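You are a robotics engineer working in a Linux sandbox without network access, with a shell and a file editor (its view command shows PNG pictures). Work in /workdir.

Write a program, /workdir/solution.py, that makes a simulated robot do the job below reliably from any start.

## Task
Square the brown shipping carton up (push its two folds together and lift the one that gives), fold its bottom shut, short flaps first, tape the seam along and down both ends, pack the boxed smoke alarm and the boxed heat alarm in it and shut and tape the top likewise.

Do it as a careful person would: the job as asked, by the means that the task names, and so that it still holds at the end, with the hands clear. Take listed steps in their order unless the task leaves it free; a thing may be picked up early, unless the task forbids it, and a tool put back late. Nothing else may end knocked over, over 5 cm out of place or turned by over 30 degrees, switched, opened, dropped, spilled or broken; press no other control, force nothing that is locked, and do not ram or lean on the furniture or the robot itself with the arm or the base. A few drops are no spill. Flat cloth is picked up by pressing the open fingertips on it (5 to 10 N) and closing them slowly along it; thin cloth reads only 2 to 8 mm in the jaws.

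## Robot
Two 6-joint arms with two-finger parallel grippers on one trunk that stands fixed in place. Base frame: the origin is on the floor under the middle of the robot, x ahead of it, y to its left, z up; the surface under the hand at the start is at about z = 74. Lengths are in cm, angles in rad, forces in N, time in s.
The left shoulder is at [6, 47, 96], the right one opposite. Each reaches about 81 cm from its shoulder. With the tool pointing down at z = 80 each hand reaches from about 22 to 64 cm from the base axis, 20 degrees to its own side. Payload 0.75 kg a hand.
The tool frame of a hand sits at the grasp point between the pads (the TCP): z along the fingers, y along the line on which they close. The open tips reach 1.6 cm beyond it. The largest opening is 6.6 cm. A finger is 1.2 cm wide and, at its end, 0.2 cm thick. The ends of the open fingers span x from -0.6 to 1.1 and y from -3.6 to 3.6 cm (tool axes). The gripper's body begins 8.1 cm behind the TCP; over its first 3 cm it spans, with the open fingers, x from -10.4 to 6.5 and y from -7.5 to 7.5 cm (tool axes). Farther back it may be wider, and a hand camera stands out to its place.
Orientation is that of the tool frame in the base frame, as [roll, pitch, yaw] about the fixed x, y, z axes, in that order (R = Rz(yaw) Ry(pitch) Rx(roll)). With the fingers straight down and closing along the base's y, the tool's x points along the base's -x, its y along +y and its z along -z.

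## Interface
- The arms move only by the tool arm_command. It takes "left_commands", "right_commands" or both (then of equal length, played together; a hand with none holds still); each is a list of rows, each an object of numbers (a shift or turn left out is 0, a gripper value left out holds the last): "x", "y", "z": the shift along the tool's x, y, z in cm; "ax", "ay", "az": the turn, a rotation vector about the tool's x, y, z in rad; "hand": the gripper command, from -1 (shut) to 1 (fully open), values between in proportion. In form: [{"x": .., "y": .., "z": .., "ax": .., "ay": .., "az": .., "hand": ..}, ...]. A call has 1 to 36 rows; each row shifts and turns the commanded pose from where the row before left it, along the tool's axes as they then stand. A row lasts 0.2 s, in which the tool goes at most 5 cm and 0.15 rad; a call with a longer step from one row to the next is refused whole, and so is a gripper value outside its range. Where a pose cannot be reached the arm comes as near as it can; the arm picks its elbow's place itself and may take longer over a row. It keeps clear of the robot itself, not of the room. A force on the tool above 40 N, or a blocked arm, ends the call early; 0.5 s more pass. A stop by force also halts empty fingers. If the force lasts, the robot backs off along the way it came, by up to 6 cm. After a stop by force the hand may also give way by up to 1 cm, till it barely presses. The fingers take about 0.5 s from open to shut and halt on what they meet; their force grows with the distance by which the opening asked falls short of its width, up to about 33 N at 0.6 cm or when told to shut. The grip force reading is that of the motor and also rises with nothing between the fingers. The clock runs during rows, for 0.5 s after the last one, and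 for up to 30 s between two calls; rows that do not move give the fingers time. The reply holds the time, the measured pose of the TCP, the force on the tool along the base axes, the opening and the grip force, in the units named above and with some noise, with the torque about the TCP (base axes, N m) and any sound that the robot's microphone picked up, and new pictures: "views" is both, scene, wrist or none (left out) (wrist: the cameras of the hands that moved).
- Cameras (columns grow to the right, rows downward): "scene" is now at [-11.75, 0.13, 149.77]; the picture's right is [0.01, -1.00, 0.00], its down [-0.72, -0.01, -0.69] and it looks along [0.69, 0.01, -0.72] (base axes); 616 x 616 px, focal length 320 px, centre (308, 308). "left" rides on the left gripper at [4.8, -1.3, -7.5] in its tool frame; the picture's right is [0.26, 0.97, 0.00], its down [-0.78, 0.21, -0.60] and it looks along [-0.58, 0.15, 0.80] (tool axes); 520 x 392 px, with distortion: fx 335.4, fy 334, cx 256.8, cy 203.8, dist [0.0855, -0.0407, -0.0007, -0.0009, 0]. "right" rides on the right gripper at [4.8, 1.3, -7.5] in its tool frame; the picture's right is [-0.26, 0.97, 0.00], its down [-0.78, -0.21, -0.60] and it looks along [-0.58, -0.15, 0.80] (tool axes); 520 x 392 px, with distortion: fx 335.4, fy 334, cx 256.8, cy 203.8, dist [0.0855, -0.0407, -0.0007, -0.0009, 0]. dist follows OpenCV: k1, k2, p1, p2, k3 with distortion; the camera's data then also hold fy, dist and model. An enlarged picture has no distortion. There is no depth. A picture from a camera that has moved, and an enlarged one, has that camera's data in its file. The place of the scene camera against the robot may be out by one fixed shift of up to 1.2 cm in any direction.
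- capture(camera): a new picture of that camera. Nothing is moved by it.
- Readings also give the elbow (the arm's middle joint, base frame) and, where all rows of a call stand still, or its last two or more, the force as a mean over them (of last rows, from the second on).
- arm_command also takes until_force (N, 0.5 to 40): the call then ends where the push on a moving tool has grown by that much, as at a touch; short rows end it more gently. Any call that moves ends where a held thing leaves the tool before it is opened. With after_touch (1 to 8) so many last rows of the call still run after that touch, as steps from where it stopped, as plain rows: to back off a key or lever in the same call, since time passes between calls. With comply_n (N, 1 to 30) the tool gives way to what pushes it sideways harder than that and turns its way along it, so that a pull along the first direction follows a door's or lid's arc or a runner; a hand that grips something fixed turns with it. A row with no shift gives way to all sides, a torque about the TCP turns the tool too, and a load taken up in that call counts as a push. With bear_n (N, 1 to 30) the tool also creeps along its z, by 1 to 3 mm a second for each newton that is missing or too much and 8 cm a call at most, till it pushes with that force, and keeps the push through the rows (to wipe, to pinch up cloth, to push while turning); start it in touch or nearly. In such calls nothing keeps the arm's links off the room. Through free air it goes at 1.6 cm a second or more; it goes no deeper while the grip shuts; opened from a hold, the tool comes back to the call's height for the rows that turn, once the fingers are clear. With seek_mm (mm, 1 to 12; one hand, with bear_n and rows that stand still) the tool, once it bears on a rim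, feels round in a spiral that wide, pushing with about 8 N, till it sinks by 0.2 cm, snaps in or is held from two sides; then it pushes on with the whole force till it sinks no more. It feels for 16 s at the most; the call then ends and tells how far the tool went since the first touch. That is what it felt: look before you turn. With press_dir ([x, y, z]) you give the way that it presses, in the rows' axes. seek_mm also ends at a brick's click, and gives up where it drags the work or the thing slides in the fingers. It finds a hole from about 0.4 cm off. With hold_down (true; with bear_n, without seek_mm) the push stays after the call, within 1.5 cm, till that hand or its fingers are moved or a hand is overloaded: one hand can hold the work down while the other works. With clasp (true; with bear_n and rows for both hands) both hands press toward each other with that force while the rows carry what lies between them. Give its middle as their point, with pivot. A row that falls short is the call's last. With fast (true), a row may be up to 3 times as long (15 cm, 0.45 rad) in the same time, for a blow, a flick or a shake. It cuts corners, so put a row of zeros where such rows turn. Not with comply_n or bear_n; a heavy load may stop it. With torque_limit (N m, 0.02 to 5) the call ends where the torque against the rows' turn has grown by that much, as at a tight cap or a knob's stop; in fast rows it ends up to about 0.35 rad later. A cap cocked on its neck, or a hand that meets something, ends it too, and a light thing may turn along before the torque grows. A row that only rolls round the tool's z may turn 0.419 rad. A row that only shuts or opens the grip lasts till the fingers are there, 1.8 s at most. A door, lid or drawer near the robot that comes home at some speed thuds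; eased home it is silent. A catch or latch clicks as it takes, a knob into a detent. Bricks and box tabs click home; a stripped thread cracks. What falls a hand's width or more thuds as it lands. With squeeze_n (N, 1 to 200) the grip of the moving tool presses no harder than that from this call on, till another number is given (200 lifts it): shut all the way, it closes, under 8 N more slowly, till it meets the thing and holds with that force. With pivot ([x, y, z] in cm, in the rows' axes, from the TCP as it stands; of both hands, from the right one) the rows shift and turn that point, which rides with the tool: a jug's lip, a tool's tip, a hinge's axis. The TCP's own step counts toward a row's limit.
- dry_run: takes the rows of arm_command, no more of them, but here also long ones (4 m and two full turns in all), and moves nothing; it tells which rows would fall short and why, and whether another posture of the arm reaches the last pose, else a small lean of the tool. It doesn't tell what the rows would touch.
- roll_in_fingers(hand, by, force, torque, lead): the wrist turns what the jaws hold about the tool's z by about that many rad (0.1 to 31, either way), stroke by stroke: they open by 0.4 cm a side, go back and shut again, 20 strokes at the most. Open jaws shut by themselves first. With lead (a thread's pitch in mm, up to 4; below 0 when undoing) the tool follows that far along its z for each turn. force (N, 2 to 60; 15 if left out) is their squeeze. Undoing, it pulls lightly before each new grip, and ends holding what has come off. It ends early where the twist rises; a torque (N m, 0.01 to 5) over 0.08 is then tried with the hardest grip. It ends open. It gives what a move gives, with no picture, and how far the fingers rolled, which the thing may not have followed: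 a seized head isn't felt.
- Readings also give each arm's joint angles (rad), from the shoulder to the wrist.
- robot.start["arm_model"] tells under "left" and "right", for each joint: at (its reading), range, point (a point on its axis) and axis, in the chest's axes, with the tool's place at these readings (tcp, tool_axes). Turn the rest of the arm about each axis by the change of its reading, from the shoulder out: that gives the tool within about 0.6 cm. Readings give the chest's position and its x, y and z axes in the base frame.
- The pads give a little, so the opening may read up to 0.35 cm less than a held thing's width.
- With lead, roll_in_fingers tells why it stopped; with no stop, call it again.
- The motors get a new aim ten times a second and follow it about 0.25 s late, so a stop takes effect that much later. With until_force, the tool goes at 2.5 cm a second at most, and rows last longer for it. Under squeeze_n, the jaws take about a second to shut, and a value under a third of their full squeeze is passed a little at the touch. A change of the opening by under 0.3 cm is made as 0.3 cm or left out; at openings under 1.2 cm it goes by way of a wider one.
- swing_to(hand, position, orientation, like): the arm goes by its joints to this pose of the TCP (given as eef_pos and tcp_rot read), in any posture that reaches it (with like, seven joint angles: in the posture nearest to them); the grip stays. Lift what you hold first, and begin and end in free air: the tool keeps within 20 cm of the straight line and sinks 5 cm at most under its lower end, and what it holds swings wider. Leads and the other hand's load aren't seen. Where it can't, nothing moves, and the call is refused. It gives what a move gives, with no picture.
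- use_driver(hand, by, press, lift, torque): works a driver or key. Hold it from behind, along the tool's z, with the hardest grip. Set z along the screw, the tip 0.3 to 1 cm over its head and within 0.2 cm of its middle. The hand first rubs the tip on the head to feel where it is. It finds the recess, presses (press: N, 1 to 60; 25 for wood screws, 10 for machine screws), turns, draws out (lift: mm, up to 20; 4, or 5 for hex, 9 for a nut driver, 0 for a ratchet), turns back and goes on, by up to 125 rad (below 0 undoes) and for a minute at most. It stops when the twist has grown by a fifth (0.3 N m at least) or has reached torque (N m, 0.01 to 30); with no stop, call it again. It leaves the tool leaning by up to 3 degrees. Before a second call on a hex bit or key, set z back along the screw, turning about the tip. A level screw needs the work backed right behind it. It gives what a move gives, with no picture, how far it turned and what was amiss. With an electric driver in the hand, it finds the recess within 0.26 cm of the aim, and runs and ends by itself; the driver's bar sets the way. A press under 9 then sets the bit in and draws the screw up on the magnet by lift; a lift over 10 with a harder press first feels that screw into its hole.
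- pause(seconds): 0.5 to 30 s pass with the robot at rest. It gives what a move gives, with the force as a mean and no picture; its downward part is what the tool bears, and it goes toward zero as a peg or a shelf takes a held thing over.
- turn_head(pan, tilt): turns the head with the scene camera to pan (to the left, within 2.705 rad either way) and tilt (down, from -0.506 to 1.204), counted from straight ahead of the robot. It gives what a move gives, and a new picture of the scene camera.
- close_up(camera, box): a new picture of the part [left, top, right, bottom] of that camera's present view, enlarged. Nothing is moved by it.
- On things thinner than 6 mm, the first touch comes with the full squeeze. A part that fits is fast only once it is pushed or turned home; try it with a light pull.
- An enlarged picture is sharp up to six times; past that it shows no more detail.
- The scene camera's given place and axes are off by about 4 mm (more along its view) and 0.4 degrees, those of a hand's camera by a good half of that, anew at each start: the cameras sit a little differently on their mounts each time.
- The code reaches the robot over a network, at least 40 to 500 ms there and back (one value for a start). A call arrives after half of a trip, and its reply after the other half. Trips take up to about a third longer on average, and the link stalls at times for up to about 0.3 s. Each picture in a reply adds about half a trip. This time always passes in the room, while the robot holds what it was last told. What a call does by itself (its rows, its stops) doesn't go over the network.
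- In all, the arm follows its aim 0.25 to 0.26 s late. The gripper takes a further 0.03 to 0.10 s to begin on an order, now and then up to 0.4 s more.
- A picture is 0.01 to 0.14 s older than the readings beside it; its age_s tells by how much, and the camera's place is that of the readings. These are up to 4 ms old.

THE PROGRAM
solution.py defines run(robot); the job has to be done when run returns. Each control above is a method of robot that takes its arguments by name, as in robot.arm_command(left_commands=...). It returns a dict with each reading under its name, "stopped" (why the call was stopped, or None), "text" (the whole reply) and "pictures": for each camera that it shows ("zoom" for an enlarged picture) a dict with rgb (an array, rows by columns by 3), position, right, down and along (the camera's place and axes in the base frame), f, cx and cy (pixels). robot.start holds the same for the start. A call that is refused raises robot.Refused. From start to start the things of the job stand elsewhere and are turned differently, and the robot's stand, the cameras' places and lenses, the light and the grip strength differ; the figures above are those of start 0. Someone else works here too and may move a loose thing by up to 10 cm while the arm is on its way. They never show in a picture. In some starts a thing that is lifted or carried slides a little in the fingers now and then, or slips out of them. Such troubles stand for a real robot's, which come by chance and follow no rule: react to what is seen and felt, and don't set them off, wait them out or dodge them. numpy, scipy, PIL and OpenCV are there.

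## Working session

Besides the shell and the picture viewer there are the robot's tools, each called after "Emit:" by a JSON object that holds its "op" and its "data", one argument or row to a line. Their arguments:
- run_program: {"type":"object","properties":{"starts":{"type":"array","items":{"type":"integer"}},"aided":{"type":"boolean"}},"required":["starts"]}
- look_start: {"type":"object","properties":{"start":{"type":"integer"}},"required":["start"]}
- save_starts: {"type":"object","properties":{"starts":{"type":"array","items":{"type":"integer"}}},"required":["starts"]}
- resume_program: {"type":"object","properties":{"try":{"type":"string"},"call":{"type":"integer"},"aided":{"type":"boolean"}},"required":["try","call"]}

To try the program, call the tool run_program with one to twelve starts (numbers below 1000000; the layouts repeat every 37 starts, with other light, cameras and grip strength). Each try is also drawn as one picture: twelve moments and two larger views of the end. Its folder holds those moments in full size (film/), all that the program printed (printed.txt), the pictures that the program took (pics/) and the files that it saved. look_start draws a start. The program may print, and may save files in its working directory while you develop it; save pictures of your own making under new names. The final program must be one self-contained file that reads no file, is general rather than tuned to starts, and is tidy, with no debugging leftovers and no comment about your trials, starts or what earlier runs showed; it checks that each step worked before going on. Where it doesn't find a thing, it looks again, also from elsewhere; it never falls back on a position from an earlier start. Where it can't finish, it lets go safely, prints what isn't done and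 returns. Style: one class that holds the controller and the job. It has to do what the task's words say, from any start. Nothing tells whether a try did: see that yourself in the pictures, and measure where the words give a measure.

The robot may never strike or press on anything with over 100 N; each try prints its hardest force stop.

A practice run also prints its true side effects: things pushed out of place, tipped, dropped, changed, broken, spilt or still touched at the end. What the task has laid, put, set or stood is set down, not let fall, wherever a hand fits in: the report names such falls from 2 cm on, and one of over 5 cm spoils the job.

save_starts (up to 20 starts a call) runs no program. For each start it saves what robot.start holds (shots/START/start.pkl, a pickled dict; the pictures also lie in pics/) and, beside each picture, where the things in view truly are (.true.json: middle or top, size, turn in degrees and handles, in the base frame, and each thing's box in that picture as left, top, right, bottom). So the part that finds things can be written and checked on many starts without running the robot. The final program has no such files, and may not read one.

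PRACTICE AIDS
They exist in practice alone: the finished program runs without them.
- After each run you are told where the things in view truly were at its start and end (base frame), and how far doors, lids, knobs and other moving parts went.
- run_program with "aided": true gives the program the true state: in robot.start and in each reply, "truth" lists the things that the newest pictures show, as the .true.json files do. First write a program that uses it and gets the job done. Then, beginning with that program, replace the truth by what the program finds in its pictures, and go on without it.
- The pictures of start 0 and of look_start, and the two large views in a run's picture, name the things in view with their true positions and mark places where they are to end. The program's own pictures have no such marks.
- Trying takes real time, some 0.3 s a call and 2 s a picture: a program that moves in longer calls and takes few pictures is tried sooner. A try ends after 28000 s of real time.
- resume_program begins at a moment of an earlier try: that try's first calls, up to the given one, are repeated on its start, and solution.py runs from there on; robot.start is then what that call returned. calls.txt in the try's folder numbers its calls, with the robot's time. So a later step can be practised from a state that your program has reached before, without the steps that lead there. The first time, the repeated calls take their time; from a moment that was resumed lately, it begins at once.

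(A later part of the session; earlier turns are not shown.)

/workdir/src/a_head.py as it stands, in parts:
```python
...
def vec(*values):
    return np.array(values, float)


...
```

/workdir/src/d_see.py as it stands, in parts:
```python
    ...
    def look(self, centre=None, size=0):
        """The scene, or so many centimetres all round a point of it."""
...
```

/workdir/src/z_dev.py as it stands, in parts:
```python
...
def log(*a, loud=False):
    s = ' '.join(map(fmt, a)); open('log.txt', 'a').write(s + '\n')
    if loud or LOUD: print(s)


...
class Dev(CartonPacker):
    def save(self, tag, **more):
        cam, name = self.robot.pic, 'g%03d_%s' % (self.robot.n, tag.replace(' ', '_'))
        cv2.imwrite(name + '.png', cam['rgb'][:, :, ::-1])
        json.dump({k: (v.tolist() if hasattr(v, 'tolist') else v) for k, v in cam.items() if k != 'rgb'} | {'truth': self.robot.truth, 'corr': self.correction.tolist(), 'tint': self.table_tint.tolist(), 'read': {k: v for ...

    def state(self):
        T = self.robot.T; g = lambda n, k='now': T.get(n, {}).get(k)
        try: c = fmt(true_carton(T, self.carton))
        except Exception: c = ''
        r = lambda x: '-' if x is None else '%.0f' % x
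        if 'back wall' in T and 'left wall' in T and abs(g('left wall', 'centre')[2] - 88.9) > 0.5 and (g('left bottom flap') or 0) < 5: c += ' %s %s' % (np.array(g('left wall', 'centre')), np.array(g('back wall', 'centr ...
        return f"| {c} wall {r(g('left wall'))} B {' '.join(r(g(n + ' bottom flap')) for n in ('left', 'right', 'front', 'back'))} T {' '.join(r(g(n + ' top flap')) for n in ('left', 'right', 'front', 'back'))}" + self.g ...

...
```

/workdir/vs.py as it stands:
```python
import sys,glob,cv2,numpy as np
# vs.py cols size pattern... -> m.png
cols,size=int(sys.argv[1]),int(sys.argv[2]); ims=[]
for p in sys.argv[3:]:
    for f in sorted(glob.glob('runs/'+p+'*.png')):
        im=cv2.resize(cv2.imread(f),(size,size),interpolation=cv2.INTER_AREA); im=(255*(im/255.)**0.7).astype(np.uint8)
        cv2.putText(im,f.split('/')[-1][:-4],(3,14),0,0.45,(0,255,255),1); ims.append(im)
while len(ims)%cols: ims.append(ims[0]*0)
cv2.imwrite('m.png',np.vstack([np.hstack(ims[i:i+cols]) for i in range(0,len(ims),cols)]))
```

View /workdir/runs/123_start55/film.png

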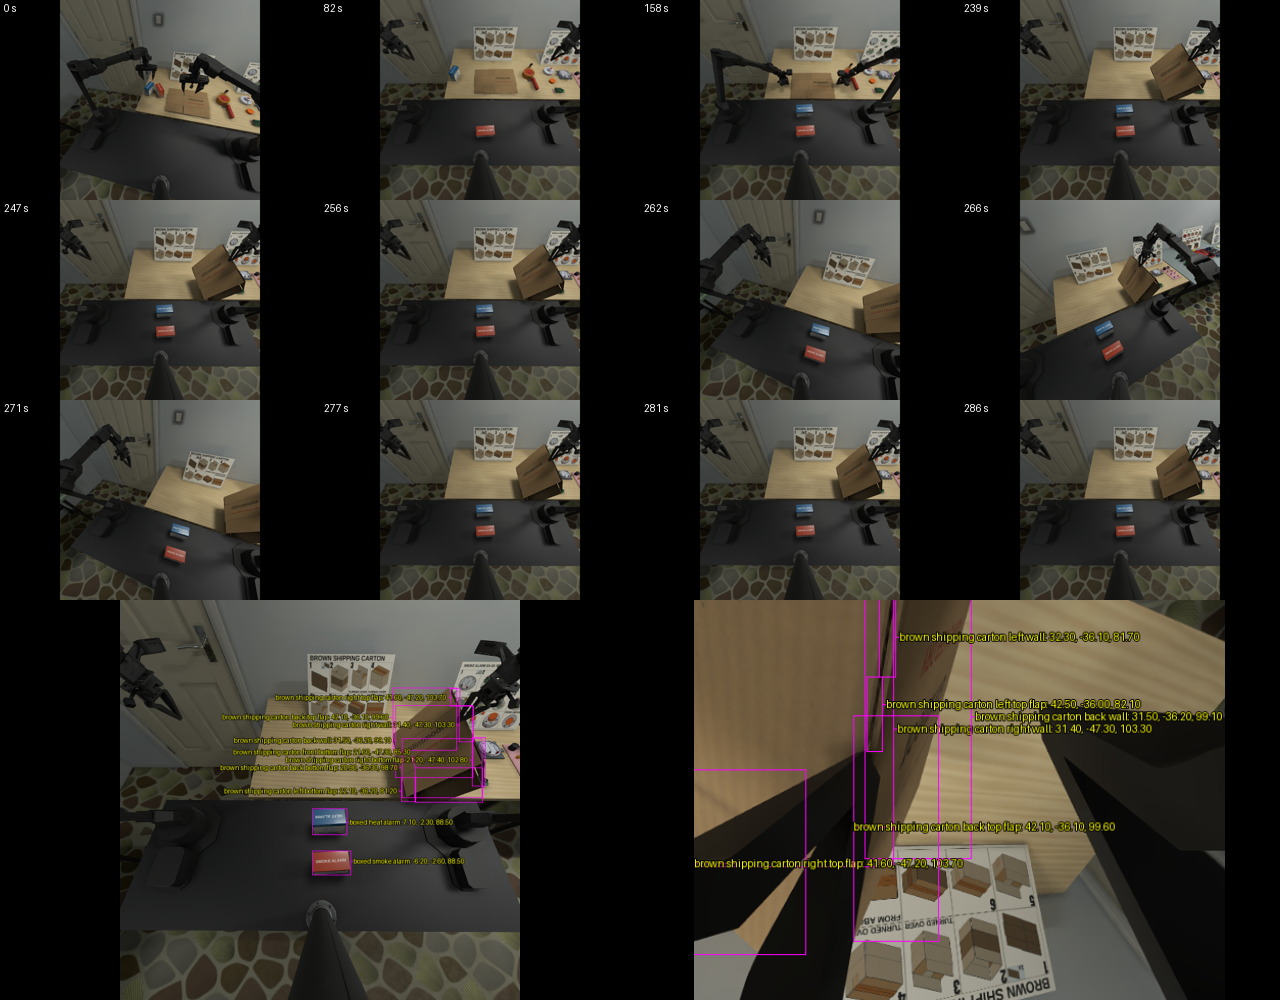

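```bash
cd /workdir && python3 lg.py 123 '^[0-9]+ (bend|bent)' 110 | head -100; cat lg.py; cat src/z_dev.py
```

```text
--- 123_start37
110 bend 60 [0.13 0.18 0.32] [ 0.25 -0.1   0.56]
113 bend 85 [-0.15  0.54  0.77] [0.2  0.26 1.  ]
114 bend open [-0.04  0.51  0.89] [0.28 0.01 1.  ]
115 bend pressed [-0.54  0.66 -0.16] [0.31 0.01 1.02]
117 bend alone [-0.56  0.66 -0.23]
119 bent [0.4  0.   0.45]
--- 123_start39
129 bend 60 [ 0.54 -0.36  0.48] [ 0.56 -0.26  0.72]
131 bend 85 [-0.16  0.23  0.25] [0.59 0.25 1.22]
132 bend open [-0.14  0.25  0.32] [0.59 0.   1.22]
133 bend pressed [-0.16  0.25  0.09] [ 0.6  -0.    1.21]
135 bend alone [-0.17  0.23  0.03]
136 bent [ 0.28 -0.07  0.54]
--- 123_start45
115 bend 60 [0.22 0.24 0.25] [ 0.08 -0.13  0.66]
118 bend 85 [0.04 0.73 0.97] [0.25 0.12 1.16]
119 bend open [0.03 0.6  0.85] [ 0.3  -0.    1.17]
120 bend pressed [0.   0.42 0.17] [0.33 0.   1.17]
122 bend alone [-0.09  0.38  0.02]
123 bent [0.19 0.12 0.54]
--- 123_start49
114 bend 60 [0.29 0.06 0.29] [ 0.31 -0.21  0.64]
117 bend 85 [-0.37  0.78  0.93] [0.39 0.17 1.08]
118 bend open [-0.25  0.8   0.96] [0.38 0.   1.08]
119 bend pressed [-0.45  0.54  0.1 ] [0.38 0.   1.08]
121 bend alone [-0.49  0.57 -0.01]
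122 bent [0.18 0.28 0.53]
--- 123_start50
117 bend 60 [0.16 0.07 0.38] [ 0.02 -0.23  0.7 ]
119 bend 85 [0.01 0.25 0.18] [0.01 0.2  1.01]
120 bend open [-0.21  0.22  0.16] [0.01 0.   1.01]
121 bend pressed [-0.01  0.15 -0.16] [ 0.02 -0.    1.01]
123 bend alone [-0.07  0.19 -0.24]
124 bent [ 0.12 -0.12  0.21]
--- 123_start51
120 bend 60 [0.21 0.18 0.41] [ 0.53 -0.11  0.66]
123 bend 85 [-0.06  0.64  0.84] [0.51 0.2  1.12]
124 bend open [-0.04  0.72  0.83] [0.48 0.03 1.13]
125 bend pressed [-0.3   0.38 -0.13] [0.47 0.04 1.13]
127 bend alone [-0.33  0.39 -0.21]
128 bent [ 0.34 -0.    0.4 ]
--- 123_start52
110 bend 60 [0.03 0.2  0.51] [-0.09 -0.24  0.9 ]
112 bend 85 [-0.39  0.52  0.34] [-0.04  0.16  1.37]
113 bend open [-0.45  0.5   0.34] [-0.04  0.    1.37]
114 bend pressed [-0.52  0.63  0.12] [-0.04  0.    1.37]
116 bend alone [-0.58  0.64  0.01]
117 bent [-0.27  0.25  0.52]
--- 123_start53
128 bend 60 [ 0.3  -0.09  0.23] [ 0.04 -0.13  0.64]
131 bend 85 [-0.09  0.78  0.92] [0.41 0.06 1.09]
132 bend open [0.04 0.64 0.84] [0.42 0.01 1.11]
133 bend pressed [-0.24  0.44 -0.04] [0.39 0.01 1.12]
135 bend alone [-0.32  0.39 -0.14]
136 bent [0.37 0.08 0.45]
--- 123_start54
117 bend 60 [ 0.06 -0.06  0.44] [-0.12 -0.27  0.49]
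120 bend 85 [-0.2   0.74  0.89] [0.32 0.17 0.94]
121 bend open [-0.11  0.79  0.93] [ 0.38 -0.03  1.02]
122 bend pressed [-0.31  0.49 -0.06] [ 0.42 -0.05  1.05]
124 bend alone [-0.37  0.42 -0.19]
125 bent [0.07 0.16 0.4 ]
--- 123_start55
122 bend 60 [ 0.85 -0.2   1.23] [ 1.21 -0.05  0.53]
124 bend 85 [0.46 0.36 1.22] [0.85 0.6  0.89]
125 bend open [0.42 1.21 2.83] [ 0.82 -0.    0.89]
126 bend pressed [0.36 1.35 2.71] [0.83 0.   0.89]
128 bend alone [0.35 1.32 2.71]
129 bent [0.21 0.13 1.8 ]
--- 123_start56
118 bend 60 [ 0.08 -0.05  0.34] [ 0.11 -0.15  0.7 ]
121 bend 85 [-0.05  0.56  0.78] [0.31 0.16 1.18]
122 bend open [-0.07  0.6   0.72] [ 0.36 -0.04  1.19]
123 bend pressed [-0.13  0.45  0.01] [ 0.4  -0.03  1.18]
125 bend alone [-0.19  0.42 -0.06]
126 bent [0.28 0.03 0.54]
--- 123_start57
127 bend 60 [-0.06  0.15  0.21] [ 0.45 -0.47  0.67]
130 bend 85 [-0.18  0.76  1.01] [0.42 0.05 1.19]
131 bend open [-0.14  0.78  0.93] [0.41 0.02 1.19]
132 bend pressed [-0.15  0.46  0.14] [0.41 0.04 1.19]
134 bend alone [-0.15  0.47  0.04]
135 bent [-0.07  0.27  0.55]
import sys,glob,re
# lg.py RUN [regex] : the lines of each start's log that match
for f in sorted(glob.glob('runs/%s_*/log.txt'%sys.argv[1])):
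    print('---',f.split('/')[1])
    for l in open(f):
        if re.search(sys.argv[2] if len(sys.argv)>2 else 'retry|FAILED|failed|HEARD|TEXT|end ',l): print(l.rstrip()[:int(sys.argv[3]) if len(sys.argv)>3 else 200])

# ============================================================================ DEV
import sys, base64, json, pickle, time, traceback
np.set_printoptions(precision=2, suppress=True, linewidth=170)
STATE, FIRST, LAST, NOTES, LOUD = None, 0, 99, True, False
#CONFIG


def fmt(x):
    if isinstance(x, Place): return '(%.1f %.1f %.1f|%.0f)' % (*x.origin, x.yaw)
    if isinstance(x, (float, np.floating)): return '%.2f' % x
    return str(x)


def log(*a, loud=False):
    s = ' '.join(map(fmt, a)); open('log.txt', 'a').write(s + '\n')
    if loud or LOUD: print(s)


class Counting:
    def __init__(self, robot, n):
        self._r, self.n, self.start, self.Refused, self.heard, self.T, self.pic = robot, n, robot.start, robot.Refused, [], {}, None

    def __getattr__(self, name):
        def call(**kw):
            self.n += 1
            r = getattr(self._r, name)(**kw)
            if r.get('pictures'):
                self.pic = next(iter(r['pictures'].values())); self.truth = r.get('truth') or []
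                self.T = {t['name'].replace('brown shipping carton ', ''): t for t in self.truth}
            for l in r['text'].split('\n'):
                if l.startswith('heard'):
                    self.heard.append(l[7:])
                    if set(l[7:].replace(',', ' ').split()) - {'rip', 'snap'}: log('  HEARD', self.n, l[:100], loud=True)
                elif name not in ('dry_run', 'capture', 'close_up', 'turn_head') and not l.startswith(('hardest', 'stops so', 'time', 'left_', 'right_', 'chest', 'head', 'left joints', 'right joints', 'truth')) and l.strip():
                    log('  TEXT', self.n, l[:110], loud='left the tool' not in l)
            return r
        return call


def true_place(T, name, guess):
    if name in BOXES:
        t = T['boxed ' + name]; return Place(vec(*t['centre'][:2], t['foot_top_z'][0]), guess.yaw + wrap(t['yaw'] - guess.yaw, 180))
    if name == 'tape gun':
        t = T['red tape gun']; return Place(vec(*t['centre'][:2], TABLE), t['yaw'])
    if name == 'carton' and guess.origin[2] > 75: return true_carton(T, guess)
    t = T['inside']; p = Place(vec(*t['top'][:2], TABLE), t['yaw'] + 90)
    return Place(p.at(5.7, -8.5, 0), p.yaw)


class Dev(CartonPacker):
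    def save(self, tag, **more):
        cam, name = self.robot.pic, 'g%03d_%s' % (self.robot.n, tag.replace(' ', '_'))
        cv2.imwrite(name + '.png', cam['rgb'][:, :, ::-1])
        json.dump({k: (v.tolist() if hasattr(v, 'tolist') else v) for k, v in cam.items() if k != 'rgb'} | {'truth': self.robot.truth, 'corr': self.correction.tolist(), 'tint': self.table_tint.tolist(), 'read': {k: v for k, v in self.reply.items() if k.startswith(('left', 'right'))}} | more, open(name + '.json', 'w'))

    def state(self):
        T = self.robot.T; g = lambda n, k='now': T.get(n, {}).get(k)
        try: c = fmt(true_carton(T, self.carton))
        except Exception: c = ''
        r = lambda x: '-' if x is None else '%.0f' % x
        if 'back wall' in T and 'left wall' in T and abs(g('left wall', 'centre')[2] - 88.9) > 0.5 and (g('left bottom flap') or 0) < 5: c += ' %s %s' % (np.array(g('left wall', 'centre')), np.array(g('back wall', 'centre')))
        return f"| {c} wall {r(g('left wall'))} B {' '.join(r(g(n + ' bottom flap')) for n in ('left', 'right', 'front', 'back'))} T {' '.join(r(g(n + ' top flap')) for n in ('left', 'right', 'front', 'back'))}" + self.gun_state()

    def gun_state(self):
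        t = self.robot.T.get('red tape gun')
        if not t or t['centre'][2] < 82 or 'handles' not in t: return ''
        try: K = true_carton(self.robot.T, self.carton)
        except Exception: return ''
        c, h = K.local(np.array(t['centre']))[0], K.local(np.array(t['handles'][0]))[0]
        return ' gun x %.1f tilt %s' % (c + (c - h) * 1.5, t.get('tilt'))

    def note(self, tag, *a, loud=False):
        s = ''
        if tag == 'seen':
            if isinstance(a[1], Place):
                self.save(a[0], place=[*a[1].origin, a[1].yaw])
                try:
                    t = true_place(self.robot.T, a[0], a[1]); e = (a[1].origin - t.origin)[:2]; s = 'ERR %.2f %.2f %.1f' % (*e, wrap(a[1].yaw - t.yaw))
                    if a[0] in ('carton', 'lying carton'): s += ' ' + self.state()
                except Exception: pass
        elif tag in ('tip', 'box held', 'gun held'): self.save(tag, offset=[o.tolist() for o in self.offset.values()])
        elif tag == 'still': self.save(tag, place=[*a[0].origin, a[0].yaw])
        elif tag not in ('roll', 'calibrated') and not tag.startswith('q ') and (NOTES is True or any(tag.startswith(n) for n in NOTES) or tag in ('end', 'failed', 'retry')):
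            self.look(self.carton.origin if self.carton else vec(38, -10, 80), 30); self.save(tag); s = self.state()
        log(self.robot.n, tag, *a, ' '.join(self.robot.heard), s, loud=loud); self.robot.heard.clear()

    def checkpoint(self, tag):
        st = {k: v for k, v in self.__dict__.items() if k not in ('robot', 'reply', 'overview', 'put_back', 'gun_rest', 'rises', 'seen')}
        plain = lambda v: ({'_t': type(v).__name__, 'v': tuple(v)} if isinstance(v, (Aim, Place)) else {k: plain(x) for k, x in v.items()} if isinstance(v, dict) else v)
        open('cp_%03d_%s.b64' % (self.robot.n, tag.replace(' ', '_')), 'wb').write(base64.b64encode(pickle.dumps((self.robot.n, plain(st)))))
        log('==', self.robot.n, 't=%.0f' % self.reply['time'], tag)


def true_carton(T, guess):
    yaws = [np.degrees(np.arctan2(t['axis'][1], t['axis'][0])) for n, t in T.items() if 'flap' in n and n[0] in 'fb']
    yaws = yaws or [np.degrees(np.arctan2(t['axis'][1], t['axis'][0])) + 90 for n, t in T.items() if 'flap' in n]
    yaw = guess.yaw + np.mean([wrap(y + 90 - guess.yaw, 180) for y in yaws])
    walls = {n: np.array(T[n]['centre']) for n in ('left wall', 'right wall', 'back wall', 'brown shipping carton') if n in T}
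    for a, b in (('left wall', 'right wall'), ('back wall', 'brown shipping carton')):
        if a in walls and b in walls: return Place((walls[a] + walls[b]) / 2, yaw)
    cs = []
    for n, w in walls.items():
        d = rz(yaw) @ (vec(0, 12.17, 0) if n[0] in 'lr' else vec(8.67, 0, 0))
        cs.append(min((w + d, w - d), key=lambda c: np.linalg.norm((c - guess.origin)[:2])))
    return Place(np.mean(cs, axis=0), yaw)


def run(robot):
    n, st = pickle.loads(base64.b64decode(STATE)) if STATE else (0, {})
    job = Dev(Counting(robot, n))
    rich = lambda v: ({'Aim': Aim, 'Place': Place}[v['_t']](*v['v']) if '_t' in v else {k: rich(x) for k, x in v.items()}) if isinstance(v, dict) else v
    job.__dict__.update(rich(st))
    if 'gun_rest' in st: job.gun_home = job.gun_rest
    try:
        if 'custom' in globals(): return custom(job)
        for i, (name, step) in enumerate(job.steps()):
            if FIRST <= i <= LAST:
                job.checkpoint('%d %s' % (i, name)); step()
        job.checkpoint('%d end' % (LAST + 1)); job.note('end', loud=True)
    except Exception:
        log('FAILED', repr(sys.exc_info()[1])[:200], [f'{f.name}:{f.lineno}' for f in traceback.extract_tb(sys.exc_info()[2])][1:], loud=True); job.note('failed', loud=True)
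```

```bash
cd /workdir && cat build.py && cat > xpic.py <<'EOF'
def custom(job):
    for cam in ('scene', 'right'):
        if cam == 'scene':
            job.look(vec(38, -22, 88), 16)
        else:
            job.robot.capture(camera='right')
        job.save(cam)
    log(job.state(), loud=True)
    log(job.reply['right_gripper_width'], job.reply['right_eef_pos'], job.reply['right_force'], loud=True)
EOF
python3 build.py cp=123_start55:76 x=xpic.py
```

```text
import sys,glob,re
# build.py final | build.py [first last] [cp=run:call] [truth=0] [notes=a,b] [x=file]
parts=''.join(open(f).read() for f in sorted(glob.glob('src/[a-f]_*.py')))
a=sys.argv[1:]
if a==['final']:
    parts=re.sub(r'\n *self\.(note|checkpoint)\(.*','',parts)
    open('solution.py','w').write(parts.rstrip()+'\n'); sys.exit()
o=dict(x.split('=') for x in a if '=' in x); n=[int(x) for x in a if '=' not in x]
cfg=''
if n: cfg+='FIRST,LAST=%d,%d\n'%tuple(n)
if 'cp' in o:
    r,c=o['cp'].split(':'); f=glob.glob('runs/%s*/cp_%03d_*'%(r,int(c)))[0]; print(f); cfg+='STATE=%r\n'%open(f).read()
if 'loud' in o: cfg+='LOUD=True\n'
if 'notes' in o: cfg+='NOTES=%r\n'%[x for x in o['notes'].split(',') if x]
open('solution.py','w').write(parts+open('src/z_dev.py').read().replace('#CONFIG',cfg)+(open(o['x']).read() if 'x' in o else ''))
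runs/123_start55/cp_076_2_squaring_the_carton_up.b64
```

Emit:
{"op": "resume_program", "data": {
  "try": "123_start55",
  "call": 125,
  "aided": true
}}

```text
start 55: the program ran to its end; ended at 203 s after 3 calls; force stops 0; side effects: shipper right is still touched; shipper back is still touched; shipper left is still touched; sh smoke is still touched; sh heat is still touched; picture: runs/124_start55/film.png
truly, at the start (base frame, cm): brown shipping carton middle [44.0, -5.5, 74.2], turned -90.0 degrees; boxed smoke alarm middle [48.3, 14.7, 79.2], turned -145.0 degrees; brown shipping carton inside top [38.3, -5.5, 82.8], turned -90.0 degrees; boxed heat alarm middle [48.6, 25.2, 79.2], turned 161.0 degrees; brown shipping carton left bottom flap middle [33.8, -2.0, 74.9], turned to 0.0 degrees (shut 90.0, open 0.0); brown shipping carton front bottom flap middle [33.4, -5.5, 74.2], turned to 0.0 degrees (shut 90.0, open 0.0); brown shipping carton back bottom flap middle [33.4, -22.5, 75.2], turned to 0.0 degrees (shut 90.0, open 0.0); brown shipping carton left wall middle [44.0, -2.0, 74.9], turned to 2.0 degrees (shut 90.0, open 0.0); brown shipping carton back wall middle [44.0, -22.5, 75.2], turned to 178.0 degrees (shut 90.0, open 0.0); brown shipping carton left top flap middle [54.2, -2.0, 74.9], turned to 0.0 degrees (shut 90.0, open 0.0); brown shipping carton front top flap middle [54.6, -5.5, 74.2], turned to 0.0 degrees (shut 90.0, open 0.0); brown shipping carton back top flap middle [54.6, -22.5, 75.2], turned to 0.0 degrees (shut 90.0, open 0.0)
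truly, at the end (base frame, cm): brown shipping carton middle [38.2, -0.2, 74.5], turned -89.0 degrees; boxed smoke alarm middle [-6.3, -2.6, 88.5], turned -86.0 degrees; boxed heat alarm middle [7.1, -2.3, 88.5], turned 94.0 degrees; brown shipping carton left wall middle [38.1, 12.7, 83.6], turned to 96.4 degrees (shut 90.0, open 0.0); brown shipping carton right wall middle [38.4, -11.7, 82.8], turned to 96.4 degrees (shut 90.0, open 0.0); brown shipping carton back wall middle [38.2, 1.2, 91.9], turned to 83.6 degrees (shut 90.0, open 0.0); brown shipping carton left top flap middle [48.3, 12.8, 83.6], turned to 0.0 degrees (shut 90.0, open 0.0); brown shipping carton left bottom flap middle [27.8, 12.6, 83.6], turned to 0.0 degrees (shut 90.0, open 0.0); brown shipping carton right top flap middle [48.6, -11.6, 82.8], turned to -0.1 degrees (shut 90.0, open 0.0); brown shipping carton back top flap middle [48.8, 1.3, 91.9], turned to 0.0 degrees (shut 90.0, open 0.0); brown shipping carton right bottom flap middle [28.1, -11.8, 82.8], turned to -0.0 degrees (shut 90.0, open 0.0); brown shipping carton back bottom flap middle [27.6, 1.1, 91.9], turned to 0.0 degrees (shut 90.0, open 0.0); brown shipping carton front bottom flap middle [27.6, -0.3, 74.6], turned to 0.0 degrees (shut 90.0, open 0.0); red tape gun middle [47.4, -48.8, 76.9], turned 5.0 degrees; carton leaflet middle [81.9, -14.0, 87.3], turned -90.0 degrees
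truly, parts that move: brown shipping carton left bottom flap turns from 90 (shut) to 0 (open) degrees: 0 at the start, 0 to 0 on the way, 0 at the end; brown shipping carton front bottom flap turns from 90 (shut) to 0 (open) degrees: 0 at the start, 0 to 0.1 on the way, 0 at the end; brown shipping carton back bottom flap turns from 90 (shut) to 0 (open) degrees: 0 at the start, 0 to 0 on the way, 0 at the end; brown shipping carton left wall turns from 90 (shut) to 0 (open) degrees: 2 at the start, 2 to 96.4 on the way, 96.4 at the end; brown shipping carton back wall turns from 90 (shut) to 0 (open) degrees: 178 at the start, 83.6 to 178 on the way, 83.6 at the end; brown shipping carton left top flap turns from 90 (shut) to 0 (open) degrees: 0 at the start, 0 to 0 on the way, 0 at the end; brown shipping carton front top flap turns from 90 (shut) to 0 (open) degrees: 0 at the start, 0 to 0 on the way, 0 at the end; brown shipping carton back top flap turns from 90 (shut) to 0 (open) degrees: 0 at the start, 0 to 0 on the way, 0 at the end
|  [38.1 12.7 83.6] [38.2  1.2 91.9] wall 96 B 0 -0 0 0 T 0 -0 - 0
4.77 [39.04, -10.31, 94.32] [-4.9, -5.0, 17.5]
```

```bash
cd /workdir && ls runs/124_start55 && python3 vs.py 2 640 124_start55/g078 124_start55/g079
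```

```text
calls.txt
film
film.png
g078_scene.json
g078_scene.png
g079_right.json
g079_right.png
log.txt
pics
printed.txt
solution.py
```

View /workdir/m.png

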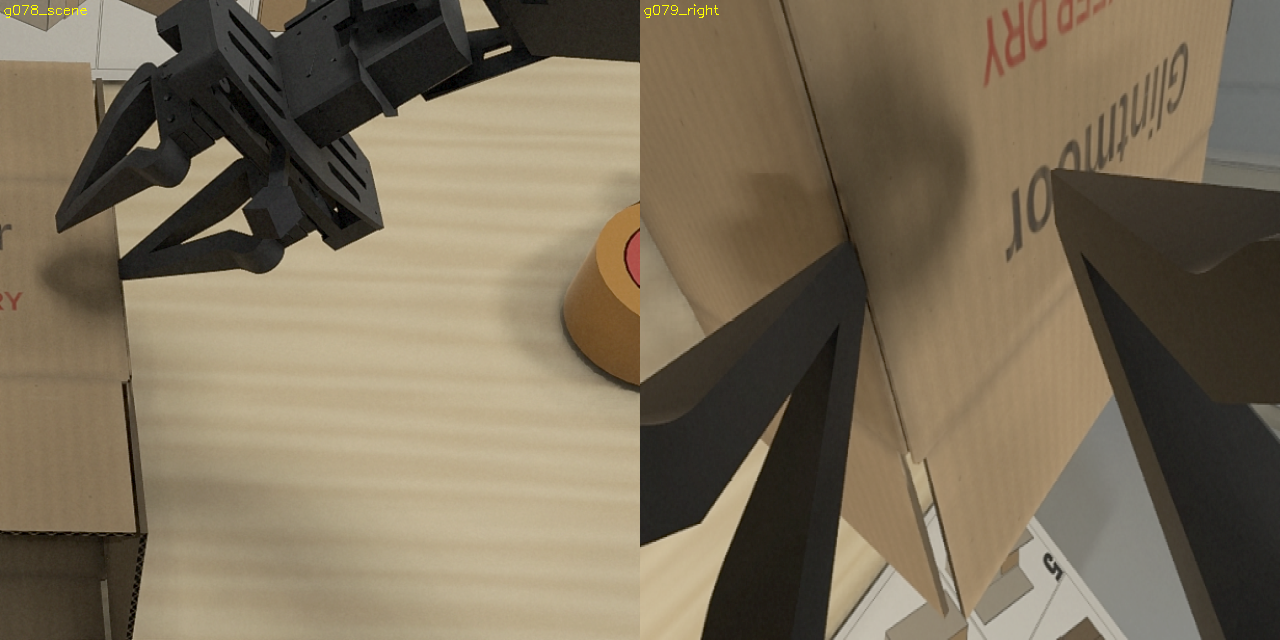

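Emit:
{"op": "resume_program", "data": {
  "try": "123_start55",
  "call": 121,
  "aided": true
}}

```text
start 55: the program ran to its end; ended at 193 s after 3 calls; force stops 0; side effects: shipper is still touched; shipper right is still touched; shipper back is still touched; shipper left is still touched; sh smoke is still touched; sh heat is still touched; picture: runs/125_start55/film.png
truly, at the start (base frame, cm): brown shipping carton middle [44.0, -5.5, 74.2], turned -90.0 degrees; boxed smoke alarm middle [48.3, 14.7, 79.2], turned -145.0 degrees; brown shipping carton inside top [38.3, -5.5, 82.8], turned -90.0 degrees; boxed heat alarm middle [48.6, 25.2, 79.2], turned 161.0 degrees; brown shipping carton left bottom flap middle [33.8, -2.0, 74.9], turned to 0.0 degrees (shut 90.0, open 0.0); brown shipping carton front bottom flap middle [33.4, -5.5, 74.2], turned to 0.0 degrees (shut 90.0, open 0.0); brown shipping carton back bottom flap middle [33.4, -22.5, 75.2], turned to 0.0 degrees (shut 90.0, open 0.0); brown shipping carton left wall middle [44.0, -2.0, 74.9], turned to 2.0 degrees (shut 90.0, open 0.0); brown shipping carton back wall middle [44.0, -22.5, 75.2], turned to 178.0 degrees (shut 90.0, open 0.0); brown shipping carton left top flap middle [54.2, -2.0, 74.9], turned to 0.0 degrees (shut 90.0, open 0.0); brown shipping carton front top flap middle [54.6, -5.5, 74.2], turned to 0.0 degrees (shut 90.0, open 0.0); brown shipping carton back top flap middle [54.6, -22.5, 75.2], turned to 0.0 degrees (shut 90.0, open 0.0)
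truly, at the end (base frame, cm): brown shipping carton middle [38.5, -0.8, 74.3], turned -89.0 degrees; boxed smoke alarm middle [-6.2, -2.6, 88.5], turned -86.0 degrees; brown shipping carton inside top [32.8, -1.0, 82.9], turned -89.0 degrees; boxed heat alarm middle [7.1, -2.3, 88.5], turned 94.0 degrees; brown shipping carton right wall middle [38.8, -21.3, 75.0], turned to 6.3 degrees (shut 90.0, open 0.0); brown shipping carton left wall middle [38.4, 2.8, 75.6], turned to 6.3 degrees (shut 90.0, open 0.0); brown shipping carton back wall middle [38.8, -17.7, 76.4], turned to 173.7 degrees (shut 90.0, open 0.0); brown shipping carton right top flap middle [49.1, -21.1, 75.0], turned to -0.1 degrees (shut 90.0, open 0.0); brown shipping carton left top flap middle [48.6, 3.0, 75.6], turned to 0.0 degrees (shut 90.0, open 0.0); brown shipping carton right bottom flap middle [28.6, -21.4, 75.0], turned to -0.0 degrees (shut 90.0, open 0.0); brown shipping carton left bottom flap middle [28.2, 2.6, 75.6], turned to 0.0 degrees (shut 90.0, open 0.0); brown shipping carton back top flap middle [49.4, -17.5, 76.4], turned to 0.0 degrees (shut 90.0, open 0.0); brown shipping carton back bottom flap middle [28.1, -17.9, 76.4], turned to 0.0 degrees (shut 90.0, open 0.0); brown shipping carton front bottom flap middle [27.8, -1.0, 74.3], turned to 0.1 degrees (shut 90.0, open 0.0); red tape gun middle [47.4, -48.8, 76.9], turned 5.0 degrees; orange dust cap middle [43.5, -70.5, 75.0], turned -90.0 degrees
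truly, parts that move: brown shipping carton left bottom flap turns from 90 (shut) to 0 (open) degrees: 0 at the start, 0 to 0 on the way, 0 at the end; brown shipping carton front bottom flap turns from 90 (shut) to 0 (open) degrees: 0 at the start, 0 to 0.1 on the way, 0.1 at the end; brown shipping carton back bottom flap turns from 90 (shut) to 0 (open) degrees: 0 at the start, 0 to 0 on the way, 0 at the end; brown shipping carton left wall turns from 90 (shut) to 0 (open) degrees: 2 at the start, 2 to 47.6 on the way, 6.3 at the end; brown shipping carton back wall turns from 90 (shut) to 0 (open) degrees: 178 at the start, 132.4 to 178 on the way, 173.7 at the end; brown shipping carton left top flap turns from 90 (shut) to 0 (open) degrees: 0 at the start, 0 to 0 on the way, 0 at the end; brown shipping carton front top flap turns from 90 (shut) to 0 (open) degrees: 0 at the start, 0 to 0 on the way, 0 at the end; brown shipping carton back top flap turns from 90 (shut) to 0 (open) degrees: 0 at the start, 0 to 0 on the way, 0 at the end
|  [38.4  2.8 75.6] [ 38.8 -17.7  76.4] wall 6 B 0 -0 0 0 T 0 -0 - 0
2.62 [39.73, -30.0, 77.92] [-6.9, -7.1, 5.0]
```

```bash
cd /workdir && python3 vs.py 2 640 125_start55/g078 125_start55/g079; python3 lg.py 123 '^[0-9]+ swung' 60 | grep -v '^---' | tr '\n' ';'; echo; for f in runs/12[13]_*/log.txt; do grep -A1 ' swung' $f | grep seen | cut -c1-140; done
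```

```text
104 swung [  0.43 -32.98  14.6 ];123 swung [  0.36 -32.8   14.78];109 swung [  0.64 -32.92  14.46];108 swung [  0.61 -32.75  14.7 ];111 swung [  0.52 -32.73  14.53];114 swung [  0.51 -32.67  14.63];104 swung [  0.21 -32.54  14.84];122 swung [  0.55 -33.07  14.68];111 swung [  0.21 -32.78  14.66];116 swung [  0.49 -32.76  14.65];112 swung [  0.32 -32.8   14.73];121 swung [  0.59 -32.88  14.7 ];
143 seen carton (38.9 -11.0 74.0|1) 0.92 9.20  ERR 0.37 0.36 1.6 |  [38.7  0.9 76.4] [ 38.5 -19.4  78.2] wall 12 B 0 0 0 0 T 0 - 0 0
112 seen carton (38.5 -4.7 74.0|2) 0.92 11.93  ERR 0.41 0.23 1.8 |  [38.1  7.3 76.4] [ 38.1 -13.   78.3] wall 13 B 0 0 0 0 T 0 - 0 0
125 seen carton (38.0 -12.0 74.0|5) 0.95 -1.43  ERR 0.93 0.51 1.4 |  [36.2 -0.5 74.9] [ 37.8 -20.9  75.2] wall 2 B 0 - 0 0 T 0 - 0 0
169 seen carton (38.3 -10.5 74.0|0) 0.91 12.16  ERR 0.62 0.59 2.3 |  [38.1  1.2 76.4] [ 37.5 -19.1  78.2] wall 12 B 0 -0 0 0 T 0 - 0 0
115 seen carton (38.3 -10.3 74.0|1) 0.92 11.03  ERR 0.36 0.39 1.2 |  [37.9  1.5 76.3] [ 37.8 -18.8  78.1] wall 12 B 0 0 0 0 T 0 - 0 0
125 seen carton (38.2 -10.6 74.0|1) 0.93 9.76  ERR 0.18 -0.08 1.3 |  [38.   1.8 76.3] [ 38.1 -18.6  78.1] wall 12 B 0 0 0 0 T 0 - 0 0
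127 seen carton (38.7 -10.6 74.0|1) 0.91 10.22  ERR 0.31 0.41 1.7 |  [38.6  1.2 76.4] [ 38.3 -19.1  78.2] wall 12 B 0 -0 0 0 T 0 - 0 -0
113 seen carton (39.1 -10.8 74.0|-1) 0.90 7.57  ERR 1.18 -0.05 0.3 |  [38.2  1.5 76.4] [ 37.7 -18.9  78.2] wall 12 B 0 0 0 0 T 0 - 0 0
115 seen carton (39.4 -10.4 74.0|-1) 0.93 10.23  ERR 0.46 0.10 1.3 |  [39.3  1.7 76.3] [ 38.6 -18.6  78.1] wall 12 B 0 -0 0 0 T 0 - 0 0
115 seen carton (39.1 -11.4 74.0|1) 0.92 8.28  ERR 0.52 -0.03 0.0 |  [38.3  0.8 76.4] [ 38.6 -19.6  78.2] wall 12 B 0 0 0 0 T 0 - 0 0
133 seen carton (38.5 -9.5 74.0|-0) 0.95 4.96  ERR 2.11 -0.06 -0.0 |  [36.5  2.7 76. ] [ 36.4 -17.7  77.4] wall 10 B 0 -0 0 0 T 0 - 0 0
116 seen carton (38.6 -11.5 74.0|1) 0.92 10.75  ERR 0.00 -0.26 -0.6 |  [38.2  1.  76.4] [ 38.8 -19.3  78.2] wall 12 B 0 -0 0 0 T 0 - 0 0
118 seen carton (38.2 -10.9 74.0|0) 0.93 11.18  ERR -0.39 0.02 0.0 |  [38.6  1.3 76.4] [ 38.5 -19.1  78.2] wall 12 B 0 0 0 0 T 0 - 0 0
107 seen carton (38.7 -11.1 74.0|2) 0.92 8.79  ERR 0.24 0.32 2.0 |  [38.5  0.9 76.3] [ 38.6 -19.5  78. ] wall 12 B 0 0 0 0 T 0 - 0 0
126 seen carton (37.6 -10.6 74.0|2) 0.93 11.29  ERR 0.79 0.47 0.7 |  [36.7  1.1 76.4] [ 36.8 -19.2  78.2] wall 12 B 0 -0 0 0 T 0 - 0 0
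112 seen carton (39.0 -11.0 74.0|1) 0.92 7.59  ERR 0.72 -0.01 0.8 |  [38.3  1.2 76.3] [ 38.5 -19.1  78. ] wall 12 B 0 0 0 0 T 0 - 0 0
111 seen carton (38.7 -4.2 74.0|3) 0.94 10.92  ERR 0.09 0.37 2.0 |  [38.5  7.7 76.4] [ 38.9 -12.7  78.2] wall 12 B 0 -0 0 0 T 0 - 0 0
114 seen carton (39.2 -5.0 74.0|1) 0.91 9.23  ERR 0.61 0.05 0.9 |  [38.6  7.2 76.4] [ 38.5 -13.1  78.2] wall 12 B 0 0 0 0 T 0 - 0 0
117 seen carton (38.5 -10.4 74.0|0) 0.93 10.41  ERR 0.22 -0.08 1.2 |  [38.4  1.9 76.3] [ 38.1 -18.4  78.1] wall 12 B 0 0 0 0 T 0 - 0 0
107 seen carton (39.4 -10.4 74.0|-5) 0.93 10.81  ERR 0.21 0.25 1.3 |  [40.5  1.6 76.3] [ 38.4 -18.7  78.1] wall 12 B 0 -0 0 0 T 0 - 0 0
125 seen carton (38.3 -11.6 74.0|4) 0.92 10.03  ERR 0.34 -0.27 0.6 |  [37.4  0.9 76.4] [ 38.4 -19.4  78.2] wall 12 B 0 -0 0 0 T 0 - 0 0
114 seen carton (39.0 -11.1 74.0|-2) 0.91 8.81  ERR 0.96 0.08 1.2 |  [38.7  1.1 76.3] [ 37.7 -19.2  78.1] wall 12 B 0 0 0 0 T 0 - 0 0
119 seen carton (38.2 -9.7 74.0|1) 0.94 7.21  ERR -0.24 -0.25 1.4 |  [38.4  2.7 76. ] [ 38.5 -17.7  77.4] wall 10 B 0 -0 0 0 T 0 - 0 0
115 seen carton (38.6 -11.2 74.0|1) 0.90 9.56  ERR 0.32 0.13 0.5 |  [38.   1.  76.3] [ 38.4 -19.4  78. ] wall 12 B 0 -0 0 0 T 0 - 0 0
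124 seen carton (38.1 -10.5 74.0|1) 0.94 10.54  ERR 1.00 -0.17 -0.0 |  [37.   1.9 76.4] [ 37.3 -18.4  78.2] wall 12 B 0 0 0 0 T 0 - 0 0
```

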